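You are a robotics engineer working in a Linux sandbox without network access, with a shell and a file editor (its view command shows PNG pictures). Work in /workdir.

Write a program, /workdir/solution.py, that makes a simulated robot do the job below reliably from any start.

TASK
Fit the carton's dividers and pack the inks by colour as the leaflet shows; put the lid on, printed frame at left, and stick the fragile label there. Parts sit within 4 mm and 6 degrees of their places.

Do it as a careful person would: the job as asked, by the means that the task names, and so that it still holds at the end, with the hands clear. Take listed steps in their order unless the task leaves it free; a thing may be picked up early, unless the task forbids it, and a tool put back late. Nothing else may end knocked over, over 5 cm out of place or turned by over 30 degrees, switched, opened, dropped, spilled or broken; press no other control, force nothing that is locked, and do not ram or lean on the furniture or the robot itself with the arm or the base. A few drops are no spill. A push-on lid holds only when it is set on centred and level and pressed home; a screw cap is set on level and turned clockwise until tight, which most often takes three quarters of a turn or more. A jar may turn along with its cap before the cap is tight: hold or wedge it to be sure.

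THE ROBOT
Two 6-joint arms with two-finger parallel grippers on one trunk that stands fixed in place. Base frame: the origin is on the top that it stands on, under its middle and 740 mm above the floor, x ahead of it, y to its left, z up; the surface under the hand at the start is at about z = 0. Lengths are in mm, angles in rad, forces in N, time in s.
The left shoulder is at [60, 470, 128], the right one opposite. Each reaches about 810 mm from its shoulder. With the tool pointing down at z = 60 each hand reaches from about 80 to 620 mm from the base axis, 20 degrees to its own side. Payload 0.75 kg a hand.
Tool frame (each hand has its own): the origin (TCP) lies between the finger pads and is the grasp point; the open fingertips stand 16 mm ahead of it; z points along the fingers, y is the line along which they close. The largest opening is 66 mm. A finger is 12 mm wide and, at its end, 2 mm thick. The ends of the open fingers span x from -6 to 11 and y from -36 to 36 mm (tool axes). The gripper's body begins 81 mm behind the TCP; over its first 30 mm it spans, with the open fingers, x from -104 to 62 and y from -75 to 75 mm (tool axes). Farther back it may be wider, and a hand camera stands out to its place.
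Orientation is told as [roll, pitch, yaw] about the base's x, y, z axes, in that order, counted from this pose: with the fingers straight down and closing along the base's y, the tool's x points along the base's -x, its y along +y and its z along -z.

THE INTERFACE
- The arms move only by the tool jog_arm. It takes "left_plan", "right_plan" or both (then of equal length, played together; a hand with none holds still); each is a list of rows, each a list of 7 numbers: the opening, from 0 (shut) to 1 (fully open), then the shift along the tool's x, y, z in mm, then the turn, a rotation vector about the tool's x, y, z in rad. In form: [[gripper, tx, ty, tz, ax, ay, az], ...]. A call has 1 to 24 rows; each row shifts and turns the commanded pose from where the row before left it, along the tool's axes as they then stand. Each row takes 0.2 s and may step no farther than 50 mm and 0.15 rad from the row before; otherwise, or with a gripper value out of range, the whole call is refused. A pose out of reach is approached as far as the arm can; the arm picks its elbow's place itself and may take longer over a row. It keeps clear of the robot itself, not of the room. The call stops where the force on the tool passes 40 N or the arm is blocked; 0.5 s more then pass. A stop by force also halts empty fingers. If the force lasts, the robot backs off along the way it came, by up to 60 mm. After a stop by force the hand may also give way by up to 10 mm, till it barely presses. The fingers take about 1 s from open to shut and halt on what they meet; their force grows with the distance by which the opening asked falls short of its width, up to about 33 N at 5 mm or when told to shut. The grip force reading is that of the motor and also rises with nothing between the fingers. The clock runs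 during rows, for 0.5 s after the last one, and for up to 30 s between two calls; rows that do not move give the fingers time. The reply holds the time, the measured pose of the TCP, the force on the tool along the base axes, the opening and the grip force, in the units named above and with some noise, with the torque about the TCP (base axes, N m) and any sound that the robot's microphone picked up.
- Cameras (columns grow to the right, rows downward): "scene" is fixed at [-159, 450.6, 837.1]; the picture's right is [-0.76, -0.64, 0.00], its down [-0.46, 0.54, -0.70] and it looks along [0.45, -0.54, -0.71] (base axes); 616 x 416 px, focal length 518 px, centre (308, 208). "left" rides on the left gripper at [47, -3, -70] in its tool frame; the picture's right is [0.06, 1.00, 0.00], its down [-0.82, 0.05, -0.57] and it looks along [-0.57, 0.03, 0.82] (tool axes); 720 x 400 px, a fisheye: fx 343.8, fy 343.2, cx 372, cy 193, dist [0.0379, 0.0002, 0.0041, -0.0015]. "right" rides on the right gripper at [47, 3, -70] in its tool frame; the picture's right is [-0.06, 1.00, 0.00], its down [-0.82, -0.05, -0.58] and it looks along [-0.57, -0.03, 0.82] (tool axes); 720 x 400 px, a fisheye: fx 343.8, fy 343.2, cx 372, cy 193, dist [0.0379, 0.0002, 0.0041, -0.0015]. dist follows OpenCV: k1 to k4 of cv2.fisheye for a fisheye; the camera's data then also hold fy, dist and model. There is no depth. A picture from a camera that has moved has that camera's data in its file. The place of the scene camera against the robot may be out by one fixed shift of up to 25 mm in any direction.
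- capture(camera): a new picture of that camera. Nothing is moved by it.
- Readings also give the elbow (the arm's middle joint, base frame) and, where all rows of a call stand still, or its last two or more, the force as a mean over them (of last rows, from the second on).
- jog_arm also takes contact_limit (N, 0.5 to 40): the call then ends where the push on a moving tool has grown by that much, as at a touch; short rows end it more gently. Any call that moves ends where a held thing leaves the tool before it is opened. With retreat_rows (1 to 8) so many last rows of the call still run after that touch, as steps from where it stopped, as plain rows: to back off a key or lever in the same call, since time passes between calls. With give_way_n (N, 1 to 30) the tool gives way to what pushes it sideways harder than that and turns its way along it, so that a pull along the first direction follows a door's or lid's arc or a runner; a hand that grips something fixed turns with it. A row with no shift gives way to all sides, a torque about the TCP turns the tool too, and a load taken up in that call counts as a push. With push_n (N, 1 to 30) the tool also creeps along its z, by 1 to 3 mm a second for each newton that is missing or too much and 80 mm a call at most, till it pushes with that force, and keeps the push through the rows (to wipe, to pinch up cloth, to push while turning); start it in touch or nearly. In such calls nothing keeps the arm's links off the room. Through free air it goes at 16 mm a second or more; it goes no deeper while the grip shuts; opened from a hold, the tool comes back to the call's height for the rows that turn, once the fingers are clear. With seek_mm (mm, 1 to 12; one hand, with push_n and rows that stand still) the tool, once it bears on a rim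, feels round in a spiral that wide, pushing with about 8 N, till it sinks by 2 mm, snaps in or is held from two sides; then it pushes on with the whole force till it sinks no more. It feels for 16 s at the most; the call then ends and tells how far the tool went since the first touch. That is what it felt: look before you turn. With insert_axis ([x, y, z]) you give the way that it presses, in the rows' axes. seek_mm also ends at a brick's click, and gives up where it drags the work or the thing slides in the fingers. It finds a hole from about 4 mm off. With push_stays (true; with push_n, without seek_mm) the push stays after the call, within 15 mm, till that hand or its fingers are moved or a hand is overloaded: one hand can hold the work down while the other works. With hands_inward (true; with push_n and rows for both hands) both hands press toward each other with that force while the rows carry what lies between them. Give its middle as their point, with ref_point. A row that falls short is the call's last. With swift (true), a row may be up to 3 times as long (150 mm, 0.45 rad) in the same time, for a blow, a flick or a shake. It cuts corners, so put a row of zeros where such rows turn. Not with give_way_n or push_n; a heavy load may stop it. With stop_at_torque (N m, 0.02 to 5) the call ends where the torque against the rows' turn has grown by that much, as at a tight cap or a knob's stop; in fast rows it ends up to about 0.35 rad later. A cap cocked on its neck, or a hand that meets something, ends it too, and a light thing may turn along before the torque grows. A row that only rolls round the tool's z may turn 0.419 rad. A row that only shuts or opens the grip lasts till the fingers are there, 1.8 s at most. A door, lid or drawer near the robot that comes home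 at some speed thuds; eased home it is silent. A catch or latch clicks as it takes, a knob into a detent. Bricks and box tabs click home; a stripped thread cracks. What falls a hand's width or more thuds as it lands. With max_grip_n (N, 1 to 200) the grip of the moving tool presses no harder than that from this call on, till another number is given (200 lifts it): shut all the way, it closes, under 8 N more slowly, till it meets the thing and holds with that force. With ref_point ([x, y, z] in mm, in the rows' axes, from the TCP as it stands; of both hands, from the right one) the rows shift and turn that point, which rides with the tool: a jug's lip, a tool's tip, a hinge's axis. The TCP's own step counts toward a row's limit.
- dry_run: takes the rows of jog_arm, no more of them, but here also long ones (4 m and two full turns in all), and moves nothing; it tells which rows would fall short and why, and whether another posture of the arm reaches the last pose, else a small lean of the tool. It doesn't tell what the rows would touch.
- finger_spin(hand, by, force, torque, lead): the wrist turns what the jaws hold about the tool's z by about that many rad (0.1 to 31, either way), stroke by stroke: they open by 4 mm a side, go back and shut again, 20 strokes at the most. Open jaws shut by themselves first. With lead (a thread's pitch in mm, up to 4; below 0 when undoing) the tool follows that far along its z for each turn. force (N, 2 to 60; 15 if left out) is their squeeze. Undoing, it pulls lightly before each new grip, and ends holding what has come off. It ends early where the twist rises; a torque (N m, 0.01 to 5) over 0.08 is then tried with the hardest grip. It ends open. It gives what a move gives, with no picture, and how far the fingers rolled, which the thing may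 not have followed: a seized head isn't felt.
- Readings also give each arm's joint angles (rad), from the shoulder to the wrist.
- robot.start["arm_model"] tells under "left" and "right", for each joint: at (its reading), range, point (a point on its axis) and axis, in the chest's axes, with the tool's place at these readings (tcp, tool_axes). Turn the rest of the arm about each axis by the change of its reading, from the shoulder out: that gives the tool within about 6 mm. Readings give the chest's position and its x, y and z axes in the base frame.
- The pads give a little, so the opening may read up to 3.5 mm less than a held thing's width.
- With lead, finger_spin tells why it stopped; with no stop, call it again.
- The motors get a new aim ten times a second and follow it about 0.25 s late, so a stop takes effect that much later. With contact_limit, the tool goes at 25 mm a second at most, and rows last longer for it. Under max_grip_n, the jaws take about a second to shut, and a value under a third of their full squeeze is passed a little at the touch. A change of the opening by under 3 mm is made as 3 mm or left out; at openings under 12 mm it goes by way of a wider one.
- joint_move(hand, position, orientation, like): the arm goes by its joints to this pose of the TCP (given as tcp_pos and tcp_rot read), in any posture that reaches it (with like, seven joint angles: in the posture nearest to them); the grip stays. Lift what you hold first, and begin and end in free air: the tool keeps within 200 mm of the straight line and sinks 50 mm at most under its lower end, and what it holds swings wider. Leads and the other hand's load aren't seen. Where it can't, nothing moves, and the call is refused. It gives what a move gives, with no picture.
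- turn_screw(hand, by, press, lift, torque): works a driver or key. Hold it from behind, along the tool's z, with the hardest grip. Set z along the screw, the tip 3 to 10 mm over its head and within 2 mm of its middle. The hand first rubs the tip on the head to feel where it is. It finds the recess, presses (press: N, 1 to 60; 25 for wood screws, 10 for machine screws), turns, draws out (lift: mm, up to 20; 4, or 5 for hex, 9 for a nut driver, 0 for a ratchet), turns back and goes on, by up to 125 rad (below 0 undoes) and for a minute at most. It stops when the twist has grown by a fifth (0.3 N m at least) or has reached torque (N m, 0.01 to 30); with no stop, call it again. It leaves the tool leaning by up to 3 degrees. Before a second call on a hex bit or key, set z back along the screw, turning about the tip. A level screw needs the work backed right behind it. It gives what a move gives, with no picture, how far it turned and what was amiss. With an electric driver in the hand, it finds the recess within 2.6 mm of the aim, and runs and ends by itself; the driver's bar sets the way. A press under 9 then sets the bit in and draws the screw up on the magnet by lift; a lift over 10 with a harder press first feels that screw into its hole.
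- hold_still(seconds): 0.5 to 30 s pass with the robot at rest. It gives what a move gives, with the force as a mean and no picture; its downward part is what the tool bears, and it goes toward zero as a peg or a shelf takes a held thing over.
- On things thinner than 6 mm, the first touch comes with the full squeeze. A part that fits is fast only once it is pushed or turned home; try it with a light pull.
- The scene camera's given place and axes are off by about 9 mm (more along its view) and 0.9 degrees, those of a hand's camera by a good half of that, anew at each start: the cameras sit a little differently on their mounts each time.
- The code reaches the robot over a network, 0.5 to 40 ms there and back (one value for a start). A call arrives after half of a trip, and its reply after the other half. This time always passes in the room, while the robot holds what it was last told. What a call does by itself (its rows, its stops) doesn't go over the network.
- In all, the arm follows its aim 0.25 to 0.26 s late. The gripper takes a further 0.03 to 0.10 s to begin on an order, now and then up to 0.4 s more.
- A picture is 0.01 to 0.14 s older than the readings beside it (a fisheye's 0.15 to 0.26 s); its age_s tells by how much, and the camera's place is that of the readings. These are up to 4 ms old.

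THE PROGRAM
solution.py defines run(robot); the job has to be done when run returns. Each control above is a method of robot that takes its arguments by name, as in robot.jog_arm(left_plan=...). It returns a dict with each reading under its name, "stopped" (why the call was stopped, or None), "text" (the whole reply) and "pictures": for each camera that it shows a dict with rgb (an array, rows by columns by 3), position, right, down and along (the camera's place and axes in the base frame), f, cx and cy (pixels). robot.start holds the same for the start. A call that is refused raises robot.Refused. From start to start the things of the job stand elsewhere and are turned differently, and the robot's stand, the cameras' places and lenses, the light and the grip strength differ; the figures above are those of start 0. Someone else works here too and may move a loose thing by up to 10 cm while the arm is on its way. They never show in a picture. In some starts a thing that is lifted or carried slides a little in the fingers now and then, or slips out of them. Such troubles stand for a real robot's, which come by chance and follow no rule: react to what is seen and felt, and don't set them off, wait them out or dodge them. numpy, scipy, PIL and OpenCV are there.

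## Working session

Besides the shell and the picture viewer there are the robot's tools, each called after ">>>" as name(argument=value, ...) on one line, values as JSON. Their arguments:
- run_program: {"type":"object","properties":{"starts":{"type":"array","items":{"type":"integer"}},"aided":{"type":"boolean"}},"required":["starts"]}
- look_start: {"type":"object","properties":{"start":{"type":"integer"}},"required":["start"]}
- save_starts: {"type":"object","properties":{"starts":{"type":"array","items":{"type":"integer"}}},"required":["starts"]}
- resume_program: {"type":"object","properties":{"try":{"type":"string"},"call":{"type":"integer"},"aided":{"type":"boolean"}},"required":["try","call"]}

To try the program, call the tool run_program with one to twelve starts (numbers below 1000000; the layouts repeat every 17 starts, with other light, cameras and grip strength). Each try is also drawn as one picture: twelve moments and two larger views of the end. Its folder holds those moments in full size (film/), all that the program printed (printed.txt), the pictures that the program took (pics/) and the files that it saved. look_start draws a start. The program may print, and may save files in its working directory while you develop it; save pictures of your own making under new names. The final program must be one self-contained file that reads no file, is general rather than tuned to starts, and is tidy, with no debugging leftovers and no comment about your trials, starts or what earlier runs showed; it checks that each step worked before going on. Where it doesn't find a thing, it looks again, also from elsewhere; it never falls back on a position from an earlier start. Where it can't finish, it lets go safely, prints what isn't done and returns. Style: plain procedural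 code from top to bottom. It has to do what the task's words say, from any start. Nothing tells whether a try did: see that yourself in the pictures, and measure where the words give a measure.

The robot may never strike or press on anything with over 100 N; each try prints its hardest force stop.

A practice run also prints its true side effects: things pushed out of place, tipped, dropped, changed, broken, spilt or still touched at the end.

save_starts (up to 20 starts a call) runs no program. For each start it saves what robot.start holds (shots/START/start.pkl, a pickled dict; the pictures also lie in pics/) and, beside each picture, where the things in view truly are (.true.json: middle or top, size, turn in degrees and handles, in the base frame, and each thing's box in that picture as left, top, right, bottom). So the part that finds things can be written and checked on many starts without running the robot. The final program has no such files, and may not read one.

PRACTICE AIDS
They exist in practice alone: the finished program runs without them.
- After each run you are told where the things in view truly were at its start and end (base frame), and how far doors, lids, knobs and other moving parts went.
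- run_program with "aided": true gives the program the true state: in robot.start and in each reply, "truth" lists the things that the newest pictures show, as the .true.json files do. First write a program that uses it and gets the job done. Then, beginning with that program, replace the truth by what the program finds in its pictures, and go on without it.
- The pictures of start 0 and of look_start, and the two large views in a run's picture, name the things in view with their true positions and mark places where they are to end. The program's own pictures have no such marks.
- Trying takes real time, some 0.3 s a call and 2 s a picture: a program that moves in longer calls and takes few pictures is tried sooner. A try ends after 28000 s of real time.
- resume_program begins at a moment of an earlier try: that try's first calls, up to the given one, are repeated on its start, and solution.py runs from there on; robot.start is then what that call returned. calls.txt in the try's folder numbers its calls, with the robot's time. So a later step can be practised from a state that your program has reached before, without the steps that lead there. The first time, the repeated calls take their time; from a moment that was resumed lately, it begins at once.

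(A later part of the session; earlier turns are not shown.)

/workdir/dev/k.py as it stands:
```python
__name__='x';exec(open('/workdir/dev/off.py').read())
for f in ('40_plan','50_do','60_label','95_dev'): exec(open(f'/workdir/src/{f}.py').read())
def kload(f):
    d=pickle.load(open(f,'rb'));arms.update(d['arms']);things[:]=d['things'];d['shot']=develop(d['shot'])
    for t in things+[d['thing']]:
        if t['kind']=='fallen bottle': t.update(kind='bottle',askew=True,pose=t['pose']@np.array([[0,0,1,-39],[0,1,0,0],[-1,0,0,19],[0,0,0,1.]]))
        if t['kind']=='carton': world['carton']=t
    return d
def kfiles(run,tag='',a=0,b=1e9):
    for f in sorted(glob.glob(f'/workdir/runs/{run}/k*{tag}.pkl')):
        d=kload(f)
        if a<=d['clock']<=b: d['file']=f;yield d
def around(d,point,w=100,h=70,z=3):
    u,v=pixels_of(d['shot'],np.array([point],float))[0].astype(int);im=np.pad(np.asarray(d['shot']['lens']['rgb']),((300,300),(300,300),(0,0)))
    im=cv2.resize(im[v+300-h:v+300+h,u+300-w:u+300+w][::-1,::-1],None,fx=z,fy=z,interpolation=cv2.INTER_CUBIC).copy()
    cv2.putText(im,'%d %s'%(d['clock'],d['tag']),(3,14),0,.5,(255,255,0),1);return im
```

>>> run_program(starts=[80,81,82,83,84,85,86,87,88,89,90,91])

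```text
start 80: the program ran to its end; ended at 1003 s after 623 calls; force stops 0; side effects: none; picture: runs/038_start80/film.png
truly, at the start (base frame, mm): shallow carton middle [290.0, 40.0, 31.0], turned -174.0 degrees; long divider middle [372.0, 285.0, 29.0], turned -90.0 degrees; short divider middle [334.0, 285.0, 29.0], turned -90.0 degrees; short divider middle [296.0, 285.0, 29.0], turned -90.0 degrees; short divider middle [258.0, 285.0, 29.0], turned -90.0 degrees; red ink bottle middle [130.0, -74.0, 39.0], turned 30.0 degrees; yellow ink bottle middle [355.0, -411.0, 39.0], turned -9.0 degrees; green ink bottle middle [146.0, -201.0, 39.0], turned 87.0 degrees; blue ink bottle middle [325.0, -263.0, 39.0], turned -30.0 degrees; green ink bottle middle [487.0, -184.0, 39.0], turned 110.0 degrees; blue ink bottle middle [413.0, -135.0, 39.0], turned -5.0 degrees; red ink bottle middle [310.0, -329.0, 39.0], turned 93.0 degrees; yellow ink bottle middle [239.0, -268.0, 39.0], turned 82.0 degrees; carton lid middle [572.0, 364.0, 38.0], turned 137.0 degrees; fragile label middle [438.0, 74.0, 75.0], turned -82.0 degrees; label feeder middle [483.0, 80.0, 38.0], turned -82.0 degrees
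truly, at the end (base frame, mm): shallow carton middle [273.0, -50.0, 30.0], turned -93.0 degrees; carton lid middle [272.0, -51.0, 74.0], turned -93.0 degrees; fragile label middle [276.0, 16.0, 88.0], turned -92.0 degrees; desk clock middle [295.0, 522.0, 38.0], turned -180.0 degrees; foam corner middle [285.0, 613.0, 15.0], turned -90.0 degrees; drying capsule middle [415.0, 525.0, 12.0], turned -90.0 degrees; foam corner middle [415.0, 613.0, 15.0], turned -90.0 degrees; corner post middle [515.0, 522.0, 50.0], turned -90.0 degrees; foam corner middle [285.0, 705.0, 15.0], turned -90.0 degrees; corner post middle [515.0, 588.0, 50.0], turned -90.0 degrees; foam corner middle [415.0, 705.0, 15.0], turned -90.0 degrees; corner post middle [515.0, 654.0, 50.0], turned -90.0 degrees

start 81: the program ran to its end; ended at 973 s after 585 calls; force stops 0; side effects: none; picture: runs/038_start81/film.png
truly, at the start (base frame, mm): shallow carton middle [343.0, -127.0, 31.0], turned 92.0 degrees; long divider middle [372.0, 135.0, 29.0], turned -90.0 degrees; short divider middle [334.0, 135.0, 29.0], turned -90.0 degrees; short divider middle [296.0, 135.0, 29.0], turned -90.0 degrees; short divider middle [258.0, 135.0, 29.0], turned -90.0 degrees; red ink bottle middle [258.0, -385.0, 39.0], turned 129.0 degrees; yellow ink bottle middle [174.0, -323.0, 39.0], turned 137.0 degrees; green ink bottle middle [102.0, -345.0, 39.0], turned 96.0 degrees; blue ink bottle middle [362.0, -389.0, 39.0], turned -156.0 degrees; green ink bottle middle [251.0, -552.0, 39.0], turned -77.0 degrees; blue ink bottle middle [481.0, -381.0, 39.0], turned -168.0 degrees; red ink bottle middle [450.0, -120.0, 39.0], turned 35.0 degrees; yellow ink bottle middle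 [157.0, -96.0, 39.0], turned 80.0 degrees; carton lid middle [569.0, 191.0, 38.0], turned -165.0 degrees; fragile label middle [443.0, -251.0, 75.0], turned -87.0 degrees; foam corner middle [415.0, 463.0, 15.0], turned -90.0 degrees
truly, at the end (base frame, mm): shallow carton middle [280.0, -46.0, 30.0], turned -92.0 degrees; carton lid middle [280.0, -47.0, 74.0], turned -92.0 degrees; fragile label middle [283.0, 19.0, 88.0], turned -92.0 degrees; drying capsule middle [415.0, 375.0, 12.0], turned -90.0 degrees; corner post middle [515.0, 438.0, 50.0], turned -90.0 degrees; corner post middle [515.0, 372.0, 50.0], turned -90.0 degrees; label feeder middle [489.0, -249.0, 38.0], turned -87.0 degrees

start 82: the program ran to its end; ended at 1064 s after 632 calls; force stops 0; side effects: none; picture: runs/038_start82/film.png
truly, at the start (base frame, mm): shallow carton middle [306.0, 59.0, 31.0], turned 98.0 degrees; long divider middle [372.0, 285.0, 29.0], turned -90.0 degrees; short divider middle [334.0, 285.0, 29.0], turned -90.0 degrees; short divider middle [296.0, 285.0, 29.0], turned -90.0 degrees; short divider middle [258.0, 285.0, 29.0], turned -90.0 degrees; red ink bottle middle [431.0, -297.0, 39.0], turned -148.0 degrees; yellow ink bottle middle [286.0, -237.0, 39.0], turned -101.0 degrees; green ink bottle middle [369.0, -221.0, 39.0], turned 103.0 degrees; blue ink bottle middle [112.0, -72.0, 39.0], turned -100.0 degrees; green ink bottle middle [118.0, 90.0, 39.0], turned -159.0 degrees; blue ink bottle middle [440.0, -366.0, 39.0], turned 165.0 degrees; red ink bottle middle [221.0, -157.0, 39.0], turned -129.0 degrees; yellow ink bottle middle [514.0, -181.0, 39.0], turned 143.0 degrees; carton lid middle [462.0, 333.0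, 38.0], turned -95.0 degrees; fragile label middle [420.0, 9.0, 75.0], turned -88.0 degrees; label feeder middle [466.0, 11.0, 38.0], turned -88.0 degrees
truly, at the end (base frame, mm): shallow carton middle [279.0, 77.0, 30.0], turned -91.0 degrees; carton lid middle [280.0, 76.0, 74.0], turned -91.0 degrees; fragile label middle [282.0, 141.0, 88.0], turned -91.0 degrees; desk clock middle [295.0, 522.0, 38.0], turned -180.0 degrees; foam corner middle [285.0, 613.0, 15.0], turned -90.0 degrees; drying capsule middle [415.0, 525.0, 12.0], turned -90.0 degrees; foam corner middle [415.0, 613.0, 15.0], turned -90.0 degrees; corner post middle [515.0, 522.0, 50.0], turned -90.0 degrees; foam corner middle [285.0, 705.0, 15.0], turned -90.0 degrees; corner post middle [515.0, 588.0, 50.0], turned -90.0 degrees; foam corner middle [415.0, 705.0, 15.0], turned -90.0 degrees; corner post middle [515.0, 654.0, 50.0], turned -90.0 degrees

start 83: the program ran to its end; ended at 935 s after 554 calls; force stops 0; side effects: none; picture: runs/038_start83/film.png
truly, at the start (base frame, mm): shallow carton middle [301.0, -8.0, 31.0], turned 175.0 degrees; long divider middle [372.0, 285.0, 29.0], turned -90.0 degrees; short divider middle [334.0, 285.0, 29.0], turned -90.0 degrees; short divider middle [296.0, 285.0, 29.0], turned -90.0 degrees; short divider middle [258.0, 285.0, 29.0], turned -90.0 degrees; red ink bottle middle [286.0, -149.0, 39.0], turned -164.0 degrees; yellow ink bottle middle [390.0, -321.0, 39.0], turned -144.0 degrees; green ink bottle middle [419.0, 137.0, 39.0], turned 96.0 degrees; blue ink bottle middle [500.0, -163.0, 39.0], turned -3.0 degrees; green ink bottle middle [87.0, -248.0, 39.0], turned 55.0 degrees; blue ink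 bottle middle [442.0, -172.0, 39.0], turned 99.0 degrees; red ink bottle middle [147.0, 99.0, 39.0], turned 124.0 degrees; yellow ink bottle middle [197.0, -129.0, 39.0], turned 119.0 degrees; carton lid middle [491.0, 376.0, 38.0], turned -68.0 degrees; fragile label middle [445.0, -11.0, 75.0], turned -87.0 degrees; label feeder middle [491.0, -9.0, 38.0], turned -87.0 degrees
truly, at the end (base frame, mm): shallow carton middle [278.0, 58.0, 30.0], turned -91.0 degrees; carton lid middle [279.0, 57.0, 74.0], turned -91.0 degrees; fragile label middle [279.0, 124.0, 88.0], turned -92.0 degrees; desk clock middle [295.0, 522.0, 38.0], turned -180.0 degrees; foam corner middle [285.0, 613.0, 15.0], turned -90.0 degrees; drying capsule middle [415.0, 525.0, 12.0], turned -90.0 degrees; foam corner middle [415.0, 613.0, 15.0], turned -90.0 degrees; corner post middle [515.0, 522.0, 50.0], turned -90.0 degrees; foam corner middle [285.0, 705.0, 15.0], turned -90.0 degrees; corner post middle [515.0, 588.0, 50.0], turned -90.0 degrees; foam corner middle [415.0, 705.0, 15.0], turned -90.0 degrees; corner post middle [515.0, 654.0, 50.0], turned -90.0 degrees

start 84: the program ran to its end; ended at 907 s after 552 calls; force stops 0; side effects: none; picture: runs/038_start84/film.png
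truly, at the start (base frame, mm): shallow carton middle [269.0, -1.0, 31.0], turned 37.0 degrees; long divider middle [322.0, 235.0, 29.0], turned -90.0 degrees; short divider middle [284.0, 235.0, 29.0], turned -90.0 degrees; short divider middle [246.0, 235.0, 29.0], turned -90.0 degrees; short divider middle [208.0, 235.0, 29.0], turned -90.0 degrees; red ink bottle middle [299.0, -342.0, 39.0], turned -23.0 degrees; yellow ink bottle middle [120.0, -109.0, 39.0], turned 90.0 degrees; green ink bottle middle [171.0, -198.0, 39.0], turned -52.0 degrees; blue ink bottle middle [305.0, -245.0, 39.0], turned -125.0 degrees; green ink bottle middle [403.0, -309.0, 39.0], turned 173.0 degrees; blue ink bottle middle [463.0, -176.0, 39.0], turned -64.0 degrees; red ink bottle middle [105.0, 13.0, 39.0], turned -122.0 degrees; yellow ink bottle middle [218.0, -348.0, 39.0], turned 15.0 degrees; carton lid middle [470.0, 283.0, 38.0], turned 11.0 degrees; fragile label middle [400.0, -40.0, 75.0], turned -90.0 degrees; label feeder middle [446.0, -40.0, 38.0], turned -90.0 degrees
truly, at the end (base frame, mm): shallow carton middle [257.0, 32.0, 30.0], turned -91.0 degrees; carton lid middle [257.0, 31.0, 74.0], turned -91.0 degrees; fragile label middle [260.0, 97.0, 88.0], turned -92.0 degrees; desk clock middle [245.0, 472.0, 38.0], turned -180.0 degrees; foam corner middle [235.0, 563.0, 15.0], turned -90.0 degrees; drying capsule middle [365.0, 475.0, 12.0], turned -90.0 degrees; foam corner middle [365.0, 563.0, 15.0], turned -90.0 degrees; corner post middle [465.0, 472.0, 50.0], turned -90.0 degrees; foam corner middle [235.0, 655.0, 15.0], turned -90.0 degrees; corner post middle [465.0, 538.0, 50.0], turned -90.0 degrees; foam corner middle [365.0, 655.0, 15.0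], turned -90.0 degrees; corner post middle [465.0, 604.0, 50.0], turned -90.0 degrees; corner post middle [465.0, 670.0, 50.0], turned -90.0 degrees

start 85: the program ran to its end; ended at 920 s after 556 calls; force stops 0; side effects: none; picture: runs/038_start85/film.png
truly, at the start (base frame, mm): shallow carton middle [272.0, -87.0, 31.0], turned -169.0 degrees; long divider middle [372.0, 235.0, 29.0], turned -90.0 degrees; short divider middle [334.0, 235.0, 29.0], turned -90.0 degrees; short divider middle [296.0, 235.0, 29.0], turned -90.0 degrees; short divider middle [258.0, 235.0, 29.0], turned -90.0 degrees; red ink bottle middle [299.0, -437.0, 39.0], turned 81.0 degrees; yellow ink bottle middle [173.0, -299.0, 39.0], turned -73.0 degrees; green ink bottle middle [92.0, -43.0, 39.0], turned 1.0 degrees; blue ink bottle middle [489.0, -151.0, 39.0], turned -26.0 degrees; green ink bottle middle [281.0, -265.0, 39.0], turned 112.0 degrees; blue ink bottle middle [388.0, -255.0, 39.0], turned 129.0 degrees; red ink bottle middle [225.0, -364.0, 39.0], turned -95.0 degrees; yellow ink bottle middle [494.0, -350.0, 39.0], turned -168.0 degrees; carton lid middle [585.0, 292.0, 38.0], turned -162.0 degrees; fragile label middle [442.0, -12.0, 75.0], turned -86.0 degrees; label feeder middle [488.0, -9.0, 38.0], turned -86.0 degrees
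truly, at the end (base frame, mm): shallow carton middle [273.0, 42.0, 30.0], turned -92.0 degrees; carton lid middle [274.0, 40.0, 74.0], turned -92.0 degrees; fragile label middle [276.0, 108.0, 88.0], turned -92.0 degrees; desk clock middle [295.0, 472.0, 38.0], turned -180.0 degrees; drying capsule middle [415.0, 475.0, 12.0], turned -90.0 degrees; corner post middle [515.0, 472.0, 50.0], turned -90.0 degrees

start 86: the program ran to its end; ended at 894 s after 543 calls; force stops 0; side effects: none; picture: runs/038_start86/film.png
truly, at the start (base frame, mm): shallow carton middle [291.0, -7.0, 31.0], turned 85.0 degrees; long divider middle [372.0, 235.0, 29.0], turned -90.0 degrees; short divider middle [334.0, 235.0, 29.0], turned -90.0 degrees; short divider middle [296.0, 235.0, 29.0], turned -90.0 degrees; short divider middle [258.0, 235.0, 29.0], turned -90.0 degrees; red ink bottle middle [402.0, -421.0, 39.0], turned -113.0 degrees; yellow ink bottle middle [274.0, -386.0, 39.0], turned 161.0 degrees; green ink bottle middle [150.0, -188.0, 39.0], turned 105.0 degrees; blue ink bottle middle [214.0, -279.0, 39.0], turned 89.0 degrees; green ink bottle middle [152.0, -29.0, 39.0], turned 0.0 degrees; blue ink bottle middle [185.0, -106.0, 39.0], turned 136.0 degrees; red ink bottle middle [280.0, -236.0, 39.0], turned 72.0 degrees; yellow ink bottle middle [485.0, -241.0, 39.0], turned 177.0 degrees; carton lid middle [515.0, 334.0, 38.0], turned 109.0 degrees; fragile label middle [434.0, 69.0, 75.0], turned -110.0 degrees; label feeder middle [477.0, 53.0, 38.0], turned -110.0 degrees
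truly, at the end (base frame, mm): shallow carton middle [288.0, -23.0, 30.0], turned -92.0 degrees; carton lid middle [288.0, -24.0, 74.0], turned -92.0 degrees; fragile label middle [289.0, 39.0, 88.0], turned -90.0 degrees; desk clock middle [295.0, 472.0, 38.0], turned -180.0 degrees; drying capsule middle [415.0, 475.0, 12.0], turned -90.0 degrees; foam corner middle [415.0, 563.0, 15.0], turned -90.0 degrees; corner post middle [515.0, 472.0, 50.0], turned -90.0 degrees; corner post middle [515.0, 538.0, 50.0], turned -90.0 degrees; corner post middle [515.0, 604.0, 50.0], turned -90.0 degrees

start 87: the program ran to its end; ended at 906 s after 556 calls; force stops 0; side effects: none; picture: runs/038_start87/film.png
truly, at the start (base frame, mm): shallow carton middle [307.0, -188.0, 31.0], turned -166.0 degrees; long divider middle [372.0, 135.0, 29.0], turned -90.0 degrees; short divider middle [334.0, 135.0, 29.0], turned -90.0 degrees; short divider middle [296.0, 135.0, 29.0], turned -90.0 degrees; short divider middle [258.0, 135.0, 29.0], turned -90.0 degrees; red ink bottle middle [287.0, -421.0, 39.0], turned -151.0 degrees; yellow ink bottle middle [245.0, -500.0, 39.0], turned -158.0 degrees; green ink bottle middle [358.0, -421.0, 39.0], turned -98.0 degrees; blue ink bottle middle [506.0, -436.0, 39.0], turned 61.0 degrees; green ink bottle middle [507.0, -238.0, 39.0], turned 24.0 degrees; blue ink bottle middle [324.0, -343.0, 39.0], turned 92.0 degrees; red ink bottle middle [129.0, -315.0, 39.0], turned -104.0 degrees; yellow ink bottle middle [148.0, -130.0, 39.0], turned 62.0 degrees; carton lid middle [586.0, 238.0, 38.0], turned -29.0 degrees; fragile label middle [448.0, -122.0, 75.0], turned -89.0 degrees; foam corner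 middle [415.0, 463.0, 15.0], turned -90.0 degrees
truly, at the end (base frame, mm): shallow carton middle [282.0, -44.0, 30.0], turned -94.0 degrees; carton lid middle [283.0, -46.0, 74.0], turned -94.0 degrees; fragile label middle [288.0, 20.0, 88.0], turned -95.0 degrees; desk clock middle [295.0, 372.0, 38.0], turned -180.0 degrees; foam corner middle [415.0, 463.0, 15.0], turned -90.0 degrees; drying capsule middle [415.0, 375.0, 12.0], turned -90.0 degrees; corner post middle [515.0, 438.0, 50.0], turned -90.0 degrees; corner post middle [515.0, 372.0, 50.0], turned -90.0 degrees; corner post middle [515.0, 504.0, 50.0], turned -90.0 degrees

start 88: the program ran to its end; ended at 947 s after 579 calls; force stops 0; side effects: none; picture: runs/038_start88/film.png
truly, at the start (base frame, mm): shallow carton middle [293.0, -61.0, 31.0], turned -90.0 degrees; long divider middle [372.0, 185.0, 29.0], turned -90.0 degrees; short divider middle [334.0, 185.0, 29.0], turned -90.0 degrees; short divider middle [296.0, 185.0, 29.0], turned -90.0 degrees; short divider middle [258.0, 185.0, 29.0], turned -90.0 degrees; red ink bottle middle [491.0, -440.0, 39.0], turned 173.0 degrees; yellow ink bottle middle [263.0, -238.0, 39.0], turned -87.0 degrees; green ink bottle middle [133.0, 11.0, 39.0], turned 43.0 degrees; blue ink bottle middle [497.0, -251.0, 39.0], turned -14.0 degrees; green ink bottle middle [431.0, 12.0, 39.0], turned 167.0 degrees; blue ink bottle middle [127.0, -90.0, 39.0], turned 119.0 degrees; red ink bottle middle [270.0, -521.0, 39.0], turned -148.0 degrees; yellow ink bottle middle [333.0, -339.0, 39.0], turned -23.0 degrees; carton lid middle [555.0, 230.0, 38.0], turned -98.0 degrees; fragile label middle [444.0, -133.0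, 75.0], turned -82.0 degrees; label feeder middle [489.0, -127.0, 38.0], turned -82.0 degrees
truly, at the end (base frame, mm): shallow carton middle [274.0, -25.0, 30.0], turned -92.0 degrees; carton lid middle [274.0, -26.0, 74.0], turned -92.0 degrees; fragile label middle [277.0, 41.0, 88.0], turned -92.0 degrees; desk clock middle [295.0, 422.0, 38.0], turned -180.0 degrees; drying capsule middle [415.0, 425.0, 12.0], turned -90.0 degrees; corner post middle [515.0, 422.0, 50.0], turned -90.0 degrees; corner post middle [515.0, 488.0, 50.0], turned -90.0 degrees

start 89: the program ran to its end; ended at 891 s after 534 calls; force stops 0; side effects: none; picture: runs/038_start89/film.png
truly, at the start (base frame, mm): shallow carton middle [284.0, 28.0, 31.0], turned -165.0 degrees; long divider middle [372.0, 285.0, 29.0], turned -90.0 degrees; short divider middle [334.0, 285.0, 29.0], turned -90.0 degrees; short divider middle [296.0, 285.0, 29.0], turned -90.0 degrees; short divider middle [258.0, 285.0, 29.0], turned -90.0 degrees; red ink bottle middle [388.0, -250.0, 39.0], turned -117.0 degrees; yellow ink bottle middle [287.0, -161.0, 39.0], turned 123.0 degrees; green ink bottle middle [119.0, -17.0, 39.0], turned -29.0 degrees; blue ink bottle middle [450.0, -134.0, 39.0], turned 81.0 degrees; green ink bottle middle [477.0, 132.0, 39.0], turned -70.0 degrees; blue ink bottle middle [171.0, -109.0, 39.0], turned -1.0 degrees; red ink bottle middle [207.0, -270.0, 39.0], turned -163.0 degrees; yellow ink bottle middle [300.0, -368.0, 39.0], turned -92.0 degrees; carton lid middle [467.0, 335.0, 38.0], turned -91.0 degrees; fragile label middle [430.0, 12.0, 75.0], turned -92.0 degrees; label feeder middle [476.0, 10.0, 38.0], turned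 -92.0 degrees
truly, at the end (base frame, mm): shallow carton middle [272.0, -25.0, 30.0], turned -91.0 degrees; carton lid middle [273.0, -26.0, 74.0], turned -91.0 degrees; fragile label middle [274.0, 40.0, 88.0], turned -89.0 degrees; desk clock middle [295.0, 522.0, 38.0], turned -180.0 degrees; foam corner middle [285.0, 613.0, 15.0], turned -90.0 degrees; drying capsule middle [415.0, 525.0, 12.0], turned -90.0 degrees; foam corner middle [415.0, 613.0, 15.0], turned -90.0 degrees; corner post middle [515.0, 522.0, 50.0], turned -90.0 degrees; foam corner middle [285.0, 705.0, 15.0], turned -90.0 degrees; corner post middle [515.0, 588.0, 50.0], turned -90.0 degrees; foam corner middle [415.0, 705.0, 15.0], turned -90.0 degrees; corner post middle [515.0, 654.0, 50.0], turned -90.0 degrees

start 90: the program ran to its end; ended at 939 s after 565 calls; force stops 0; side effects: none; picture: runs/038_start90/film.png
truly, at the start (base frame, mm): shallow carton middle [285.0, -36.0, 31.0], turned -94.0 degrees; long divider middle [372.0, 135.0, 29.0], turned -90.0 degrees; short divider middle [334.0, 135.0, 29.0], turned -90.0 degrees; short divider middle [296.0, 135.0, 29.0], turned -90.0 degrees; short divider middle [258.0, 135.0, 29.0], turned -90.0 degrees; red ink bottle middle [320.0, -397.0, 39.0], turned 129.0 degrees; yellow ink bottle middle [228.0, -474.0, 39.0], turned -99.0 degrees; green ink bottle middle [173.0, -291.0, 39.0], turned 1.0 degrees; blue ink bottle middle [152.0, -125.0, 39.0], turned -22.0 degrees; green ink bottle middle [392.0, -420.0, 39.0], turned -50.0 degrees; blue ink bottle middle [474.0, -439.0, 39.0], turned 38.0 degrees; red ink bottle middle [470.0, -537.0, 39.0], turned 118.0 degrees; yellow ink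 bottle middle [436.0, -196.0, 39.0], turned 171.0 degrees; carton lid middle [543.0, 135.0, 38.0], turned 158.0 degrees; fragile label middle [428.0, -74.0, 75.0], turned -89.0 degrees; corner post middle [515.0, 438.0, 50.0], turned -90.0 degrees
truly, at the end (base frame, mm): shallow carton middle [271.0, -116.0, 30.0], turned -90.0 degrees; carton lid middle [271.0, -118.0, 74.0], turned -90.0 degrees; fragile label middle [270.0, -52.0, 88.0], turned -90.0 degrees; desk clock middle [295.0, 372.0, 38.0], turned -180.0 degrees; foam corner middle [285.0, 463.0, 15.0], turned -90.0 degrees; foam corner middle [415.0, 463.0, 15.0], turned -90.0 degrees; drying capsule middle [415.0, 375.0, 12.0], turned -90.0 degrees; corner post middle [515.0, 438.0, 50.0], turned -90.0 degrees; corner post middle [515.0, 372.0, 50.0], turned -90.0 degrees; corner post middle [515.0, 504.0, 50.0], turned -90.0 degrees; corner post middle [515.0, 570.0, 50.0], turned -90.0 degrees

start 91: the program ran to its end; ended at 1010 s after 618 calls; force stops 1, the hardest at 40 N; side effects: none; picture: runs/038_start91/film.png
truly, at the start (base frame, mm): shallow carton middle [303.0, 29.0, 31.0], turned -89.0 degrees; long divider middle [372.0, 285.0, 29.0], turned -90.0 degrees; short divider middle [334.0, 285.0, 29.0], turned -90.0 degrees; short divider middle [296.0, 285.0, 29.0], turned -90.0 degrees; short divider middle [258.0, 285.0, 29.0], turned -90.0 degrees; red ink bottle middle [99.0, -68.0, 39.0], turned 129.0 degrees; yellow ink bottle middle [335.0, -409.0, 39.0], turned -72.0 degrees; green ink bottle middle [126.0, -341.0, 39.0], turned 16.0 degrees; blue ink bottle middle [155.0, -150.0, 39.0], turned 163.0 degrees; green ink bottle middle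 [290.0, -185.0, 39.0], turned 127.0 degrees; blue ink bottle middle [477.0, -235.0, 39.0], turned 21.0 degrees; red ink bottle middle [179.0, -89.0, 39.0], turned 7.0 degrees; yellow ink bottle middle [372.0, -201.0, 39.0], turned 105.0 degrees; carton lid middle [467.0, 273.0, 38.0], turned -87.0 degrees; fragile label middle [430.0, -6.0, 75.0], turned -86.0 degrees; label feeder middle [476.0, -2.0, 38.0], turned -86.0 degrees
truly, at the end (base frame, mm): shallow carton middle [274.0, 53.0, 30.0], turned -92.0 degrees; carton lid middle [274.0, 52.0, 74.0], turned -92.0 degrees; fragile label middle [276.0, 119.0, 88.0], turned -93.0 degrees; desk clock middle [295.0, 522.0, 38.0], turned -180.0 degrees; foam corner middle [285.0, 613.0, 15.0], turned -90.0 degrees; drying capsule middle [415.0, 525.0, 12.0], turned -90.0 degrees; foam corner middle [415.0, 613.0, 15.0], turned -90.0 degrees; corner post middle [515.0, 522.0, 50.0], turned -90.0 degrees; corner post middle [515.0, 588.0, 50.0], turned -90.0 degrees; foam corner middle [415.0, 705.0, 15.0], turned -90.0 degrees; corner post middle [515.0, 654.0, 50.0], turned -90.0 degrees
```

```bash
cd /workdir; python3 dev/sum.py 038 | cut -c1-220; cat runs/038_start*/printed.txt
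```

```text
038_start80 992s  | 194:BLOCKED long divider; 197:MOVED carton [259.9 -34.1]; 201:inhand long  [0.73, -13.2, -0.9, -1.0]; 224:BLOCKED long divider; 230:inhand long  [0.66, 20.5, 1.7, 1.2]; 747:NOTE miss [-4.2  1.3 -0.7 -
038_start81 962s  | 528:NOTE doubt green ink; 731:RETAKE lid; 764:RETAKE lid; 766:MOVED lid [442.5 198.4] [524.8 188.5]; 788:inhand lid [0.7, -0.6, -0.5, 5.7]; 842:q lid 0.58 0.58 moved 0.2
038_start82 1055s  | 384:NOTE doubt yellow ink; 403:STOP right stopped in row 6 (right hand): the held thing lef; 403:SLIPPED red ink (array([ 235.4, -109.1,  111.2]), array([ 21; 428:NOTE standing red ink 5 5 [ 215.4 -1
038_start83 925s  | 529:NOTE doubt green ink; 586:NOTE doubt blue ink; 669:NOTE doubt yellow ink; 758:q carton 0.62 0.62 moved 0.5; 806:q lid 0.54 0.54 moved 1.7
038_start84 896s  | 783:q lid 0.59 0.59 moved 0.7
038_start85 909s  | 733:q carton 0.65 0.65 moved 0.3; 789:q lid 0.52 0.52 moved 0.3
038_start86 883s  | 686:NOTE doubt red ink; 727:q carton 0.64 0.64 moved 1.2
038_start87 895s  | 218:inhand short [0.76, -0.1, 0.2, -6.5]; 374:NOTE doubt yellow ink; 778:q lid 0.56 0.56 moved 1.5
038_start88 936s  | 816:q lid 0.58 0.58 moved 0.4
038_start89 879s  | 482:NOTE doubt green ink
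038_start90 928s  | 180:BLOCKED long divider
038_start91 1000s  | 121:RETAKE carton; 126:MOVED carton [295.6  26.9] [282.6  -0.4]; 447:NOTE doubt red ink; 654:BLOCKED green ink; 663:BLOCKED green ink; 664:NOTE put back green ink; 678:STOP right stopped in row 4 (ri
```

```bash
cd /workdir && cat dev/y17.py; cat dev/y18.py; timeout 550 python3 dev/y17.py 038 | tail -3
```

```text
import sys;A=sys.argv[1:]
exec(open('/workdir/dev/k.py').read())
log=lambda *a:None
out={}
for run in sorted(glob.glob('/workdir/runs/%s_*'%A[0])):
    run=run.split('/')[-1];rows=[]
    for d in kfiles(run,'seated'):
        if d['thing']['kind']!='bottle': continue
        C=world['carton'];sh=d['shot']
        for b in things:
            if b['kind']=='bottle' and b.get('holder') is C:
                s=sight_at(sh,b,b['pose'],2)
                if quality(s)>0.8:
                    p=carried(inv(C['pose']),standing([s],b['pose'])[:3,3]);n=b['seat'][:2,3]
                    rows.append([d['clock'],*n,*(p[:2]-n),np.allclose(b['pose'],d['thing']['pose'])])
    out[run]=np.array(rows)
pickle.dump(out,open('/tmp/y17_%s.pkl'%A[0],'wb'))
import pickle,sys,numpy as np
np.set_printoptions(precision=1,suppress=True,linewidth=220)
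O=pickle.load(open('/tmp/y17_%s.pkl'%sys.argv[1],'rb'));first=[];last=[];steps=[]
for run,R in O.items():
    line=[]
    for n in sorted({tuple(np.round(r[1:3],1)) for r in R},key=lambda n:(-n[1],-n[0])):
        r=R[(np.round(R[:,1:3],1)==n).all(1)];first.append([*n,*r[0,3:5]]);last.append([*n,*r[-2:,3:5].mean(0)]);steps+=list(np.diff(r[:,3:5],axis=0))
        line.append('%4.1f,%4.1f>%4.1f,%4.1f'%(*r[0,3:5],*r[-1,3:5]))
    print(run[-2:],' | '.join(line))
first,last,steps=map(np.array,(first,last,steps))
for nm,a in(('first',first),('last',last)):
    d=np.hypot(a[:,2],a[:,3]);print(nm,len(a),'mean',a[:,2:].mean(0),'sd',a[:,2:].std(0),'worst',np.sort(d)[-10:])
print('step mad',np.median(abs(steps),0)*1.48/1.41,'sd',steps.std(0))
```

```bash
cd /workdir && python3 dev/y18.py 038; for s in 80 82 91; do echo == $s; grep -E "BLOCKED|MOVED|NOTE|STOP|SLIPPED|RETAKE|UNSEATED|STUCK" runs/038_start$s/log.txt | cut -c1-200; done
```

```text
80 -0.8, 1.5>-0.4, 0.9 | -0.8,-0.0>-0.3,-0.5 |  0.4,-2.1> 1.4,-2.6 | -2.5,-0.3>-2.1,-1.0 | -0.5,-0.7> 0.1,-2.4 | -0.8,-2.6> 0.7,-2.1 |  0.1,-1.7> 1.2,-1.4 |  0.0,-0.6> 0.0,-0.6
81  0.2, 0.3>-0.3, 0.5 |  0.8,-0.4> 0.7,-0.4 |  1.0, 2.4>-0.6, 2.4 | -1.7, 2.6>-1.5, 2.3 | -0.2, 1.7>-0.7, 1.4 |  0.1,-0.8>-0.3, 0.7 | -1.1,-0.4>-1.4, 1.4 | -0.8, 0.9>-0.8, 0.9
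82 -2.6,-0.1>-2.4, 1.0 | -2.6, 2.2>-2.6, 2.3 |  1.6, 2.4>-1.2, 3.1 | -1.2, 0.7>-1.0, 1.0 | -1.8, 1.8>-2.7, 1.4 |  0.3,-0.6>-2.2, 1.0 | -2.1, 0.3>-2.0, 0.4 | -2.8,-0.1>-2.8,-0.1
83 -0.8, 2.0> 0.3, 2.0 |  2.5,-0.3> 2.0,-0.3 | -1.2, 0.1> 0.1, 1.0 |  2.6, 2.4> 2.1, 2.5 | -2.5, 1.6>-1.4, 1.3 |  1.2, 0.2> 2.6, 0.7 | -3.3, 0.4>-1.2, 0.8 |  0.4, 1.1> 0.4, 1.1
84  1.7, 0.0> 3.1,-0.2 | -0.3, 0.1> 1.7, 0.1 |  0.6, 1.0> 2.7, 1.4 | -0.8, 0.0> 1.1, 0.1 | -0.6, 0.4> 1.0, 0.3 | -1.3,-0.8> 0.4, 0.4 |  1.9, 2.2> 1.8, 2.1 |  0.8, 1.6> 0.8, 1.6
85 -0.4,-1.0>-1.0,-1.1 | -1.4, 1.1> 0.4, 0.7 |  0.7, 0.6> 0.9, 0.6 |  0.0, 0.6>-0.1, 0.8 |  0.1, 0.5> 0.0, 0.2 | -0.7,-0.6>-0.7,-0.8 | -2.3,-0.5>-1.0,-0.4 |  0.5,-1.4> 0.5,-1.4
86 -0.8, 0.4>-0.5,-0.3 | -0.7,-1.2>-0.5,-2.1 |  0.8, 1.3> 0.9, 0.1 |  0.6, 0.6>-0.7,-0.2 | -0.2, 0.7>-0.4, 0.0 | -0.0,-1.1>-0.4,-0.9 | -0.5,-0.8>-0.3,-0.6 | -2.6, 1.4>-2.5, 0.7
87 -1.0, 0.1>-0.6,-0.2 | -0.7, 0.5>-0.6, 0.6 | -1.8, 0.5>-1.6, 0.3 | -1.8, 1.4>-1.4, 1.3 |  1.1, 2.5> 0.7, 2.4 | -0.7,-1.3>-0.7, 0.4 |  0.0,-1.3>-0.4, 0.1 | -1.0, 0.0>-1.0, 0.0
88  0.3,-1.2> 0.1,-1.2 | -1.2, 0.2>-1.1, 0.1 |  1.4, 0.0> 1.4, 0.0 |  0.6, 2.4>-0.6, 2.6 | -0.0,-0.4>-0.4,-0.5 | -0.4,-1.2>-0.6,-0.2 | -1.3,-0.6>-1.2, 0.4 | -1.8, 1.3>-1.8, 1.3
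89  0.0, 0.3>-0.5, 0.1 |  1.0, 1.0> 1.2, 0.9 | -0.9, 2.0>-0.7, 2.1 |  2.9, 1.3> 1.3, 1.2 | -0.8, 2.3>-1.1, 2.0 | -0.8,-2.1>-0.8,-0.8 |  0.6,-0.0> 0.3, 1.3 | -0.7,-0.5>-0.7,-0.5
90  0.1, 0.3>-0.2,-0.8 |  0.2, 1.0> 0.1, 0.1 | -1.1, 1.3>-0.9,-0.2 | -0.7,-0.1>-0.8,-1.2 |  0.2, 0.1>-0.1,-1.6 | -1.8,-0.5>-1.8,-0.6 | -1.7,-1.2>-1.2,-0.7 | -2.6, 0.5>-2.6, 0.5
91 -1.4, 1.1> 0.1, 0.0 |  3.5, 1.2> 3.3, 0.2 |  1.0, 0.2> 1.4,-1.0 | -0.8,-1.0> 0.3,-1.9 | -1.9, 1.4> 0.3, 0.1 |  0.6, 0.0> 2.6,-1.5 | -1.1,-0.9> 0.4,-1.8 |  0.6,-0.6> 0.6,-0.6
first 96 mean [-0.4  0.3] sd [1.3 1.2] worst [2.8 2.9 2.9 3.  3.1 3.1 3.3 3.4 3.6 3.7]
last 96 mean [-0.3  0.1] sd [1.2 1.1] worst [2.7 2.8 2.8 2.8 2.9 3.  3.  3.1 3.1 3.5]
step mad [0.3 0.4] sd [0.8 0.9]
== 80
  194 BLOCKED long divider
  197 MOVED carton [259.9 -34.1]
  224 BLOCKED long divider
  747 NOTE miss [-4.2  1.3 -0.7 -0.  -0.   0. ]
  748 RETAKE red ink
== 82
  384 NOTE doubt yellow ink
  403 STOP right stopped in row 6 (right hand): the held thing left the tool; the commanded pose is now the measured one
  403 SLIPPED red ink (array([ 235.4, -109.1,  111.2]), array([ 218.7, -154.8,    0. ]))
  428 NOTE standing red ink 5 5 [ 215.4 -151.6    0. ]
  477 NOTE doubt red ink
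  644 STOP left stopped in row 4 (left hand): the held thing left the tool; the commanded pose is now the measured one
  644 SLIPPED green ink (array([115.1,  94.4,  86.7]), array([115.8,  91.7,   0. ]))
  658 NOTE standing green ink 5 5 [117.6  91.9   0. ]
  663 NOTE doubt short divider
  666 NOTE doubt short divider
  676 NOTE doubt short divider
  676 NOTE square
== 91
  121 RETAKE carton
  126 MOVED carton [295.6  26.9] [282.6  -0.4]
  447 NOTE doubt red ink
  654 BLOCKED green ink
  663 BLOCKED green ink
  664 NOTE put back green ink
  678 STOP right stopped in row 4 (right hand): the force on the tool passed its limit at 40 N (the readings are from after the stop); the commanded pose is now the me
  684 MOVED green ink [ 117.6 -342.8] [ 127.  -335.5]
  879 NOTE refused swing right [ 1.3  0.3  1.7 -1.   0.2 -0.4]
  879 NOTE refused swing right [ 1.4  0.3  1.6 -1.2  0.3 -0.2]
```

```bash
cd /workdir && awk '$1>=630 && $1<=730' runs/038_start91/log.txt | cut -c1-220; echo ======; awk '$1>=640 && $1<=715' runs/038_start82/log.txt | cut -c1-200
```

```text
  631       hover green ink ('1.00 1.00', array([-0. ,  0.1,  0. ]))
  637 take green ink right mark 15 lean 0.6 22.6 [-0.5 -0.4 -0.1]
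  646       refresh carton 0.80 0.80 moved 0.3
  650       e0 [-0.7  0.7  0.1]
  653    lower end [0.  6.8] height 45.7
  654       eased [ 0.7  7.6 46.3]
  654 BLOCKED green ink
  656       refresh carton 0.79 0.79 moved 0.2
  661       e0 [-0.8  1.  -0.5]
  662    lower end [-0.4  4.4] height 51.8
  663       eased [-0.4  4.1 51.8]
  663 BLOCKED green ink
  664 NOTE put back green ink
  678 STOP right stopped in row 4 (right hand): the force on the tool passed its limit at 40 N (the readings are from after the stop); the commanded pose is now the me
  678    lower end [1.6 1.5] height 3.0
  679       eased [1.6 1.5 3. ]
  684       refresh green ink 1.00 1.00 moved 11.9
  684 MOVED green ink [ 117.6 -342.8] [ 127.  -335.5]
  686       refresh green ink 1.00 1.00 moved 0.4
  688       hover green ink ('0.97 1.00', array([0. , 0.4, 0.1]))
  694 take green ink right mark 18 lean 0.2 22.2 [-0.3  0.8  0.7]
  703       refresh carton 0.78 0.78 moved 0.3
  708       e0 [-0.8  0.   1.2]
  714       e0 [-1.1  1.6  2. ]
  719       e0 [1.7 0.4 1.9]
  724       e0 [ 0.1 -0.1  2. ]
  724    lower end [0.1 0.4] height 1.0
  725       eased [ 0.  -0.3  1. ]
  730       refresh carton 0.84 0.84 moved 0.4
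  730       seated 1.00 [-0.2 -0.2 -0.   0.1 -0.2  0. ] [-0.5 -0.4 -0. ]
======
  642 take green ink left mark 23 lean 0.0 21.8 [-0.  -0.8 -0.1]
  644 STOP left stopped in row 4 (left hand): the held thing left the tool; the commanded pose is now the measured one
  644 SLIPPED green ink (array([115.1,  94.4,  86.7]), array([115.8,  91.7,   0. ]))
  658 NOTE standing green ink 5 5 [117.6  91.9   0. ]
  658    TRUE []
  661       refresh carton 0.96 0.96 moved 0.3
  661       seated 0.80 [-0.  -1.1  0.6 -0.3  0.   0.4] [ 0.  -0.9  0.6]
  663       refresh carton 0.96 0.96 moved 0.3
  663       seated 0.59 [-0.  -0.6  2.2  0.7  2.9 -3.4] [ 2.3 -1.2  2.2]
  663 NOTE doubt short divider
  666       refresh carton 0.94 0.94 moved 0.5
  666       seated 0.70 [-0.1 -0.6  0.8  0.3 -2.  -4.3] [-1.7 -0.8  0.8]
  666 NOTE doubt short divider
  676       refresh carton 0.98 0.98 moved 0.8
  676       seated 0.38 [-0.   0.4 -0.6 -0.2  1.9 -1.4] [ 1.5  0.6 -0.6]
  676 NOTE doubt short divider
  676 NOTE square
  693 take short divider left mark 7 lean 0.0 2.0 [0.4 0.1 0.6]
  698       refresh carton 0.95 0.95 moved 0.5
  698       seated 0.62 [-0.  -0.1  1.   0.4 -0.  -0.2] [-0.  -0.4  1. ]
  698    TRUE []
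  703       refresh green ink 1.00 1.00 moved 0.2
  705       hover green ink ('1.00 1.00', array([-0.1, -0.1,  0.1]))
  711 take green ink left mark 23 lean 0.0 21.8 [-0.1  1.2 -0.8]
```

```bash
cd /workdir && awk '$1>=150 && $1<=260' runs/038_start80/log.txt | cut -c1-200; echo =====;  awk '$1>=150 && $1<=215' runs/038_start90/log.txt | cut -c1-200
```

```text
  157       refresh carton 0.96 0.96 moved 1.1
  161       refresh long divider 0.98 0.98 moved 2.1
  164       hover long divider ('1.00 0.65', array([ 0.5, -0.1, -0.1]))
  170 take long divider left mark 17 lean 0.3 2.2 [ 0.1 -1.8 -0.7]
  183       refresh carton 1.00 1.00 moved 1.2
  183       in hand 0.85 [ 0.7 -0.1 -0.3  0.   0.1  0.4]
  186       e0 [ 0.3 -0.2 -0.8]
  193    lower end [4.6 4. ] height 41.2
  194       eased [ 4.6  4.1 41. ]
  194 BLOCKED long divider
  197       refresh carton 0.99 0.99 moved 13.6
  197 MOVED carton [259.9 -34.1]
  201       refresh carton 0.96 0.96 moved 3.3
  201       in hand 0.73 [-13.2  -0.9  -1.    0.1  -3.6  -0.2]
  205       e0 [ 0.2 -2.8  4.4]
  210       e0 [ 2.1 -0.  -0.5]
  214       e0 [-0.8 -1.1  0.3]
  223    lower end [3.  2.5] height 26.0
  224       eased [ 2.6  4.3 27.1]
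  224 BLOCKED long divider
  230       refresh carton 0.97 0.97 moved 6.8
  230       in hand 0.66 [ 20.5   1.7   1.2  -0.2 -13.5  -0.3]
  234       e0 [-0.1 -2.   2. ]
  239       e0 [-0.9 -1.6  0.4]
  250    lower end [3.4 4.4] height 0.3
  250       eased [3.1 5.2 1.7]
  255       refresh carton 1.00 1.00 moved 2.8
  255       seated 0.71 [-0.   0.3 -1.1 -0.2  0.1  0.1] [ 0.1  0.5 -1.1]
=====
  150       refresh carton 0.97 0.97 moved 0.5
  154       refresh long divider 0.90 0.90 moved 0.6
  156       hover long divider ('0.81 0.65', array([-1.8, -0.2, -0.1]))
  162 take long divider left mark 17 lean 0.3 2.3 [-0.2 -1.6  1.1]
  170       refresh carton 1.00 1.00 moved 0.4
  170       in hand 0.88 [-0.3  0.2  1.1  0.2  0.2  0.3]
  173       e0 [-1.5 -0.7 -3.4]
  180    lower end [2.9 4.8] height 38.8
  180       eased [ 2.9  5.4 38.7]
  180 BLOCKED long divider
  184       refresh carton 1.00 1.00 moved 5.9
  184       in hand 0.86 [ 0.3  0.1  0.  -0.  -0.  -0.1]
  187       e0 [0.9 0.5 0.4]
  198    lower end [ 1.9 -1.1] height 1.1
  199       eased [ 2.  -1.1  1.1]
  204       refresh carton 1.00 1.00 moved 1.4
  204       seated 0.72 [-0.   0.5 -1.7 -0.3 -0.6 -0.1] [-0.5  0.7 -1.7]
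  211       refresh carton 1.00 1.00 moved 1.1
  214       refresh short divider 0.96 0.96 moved 2.6
```

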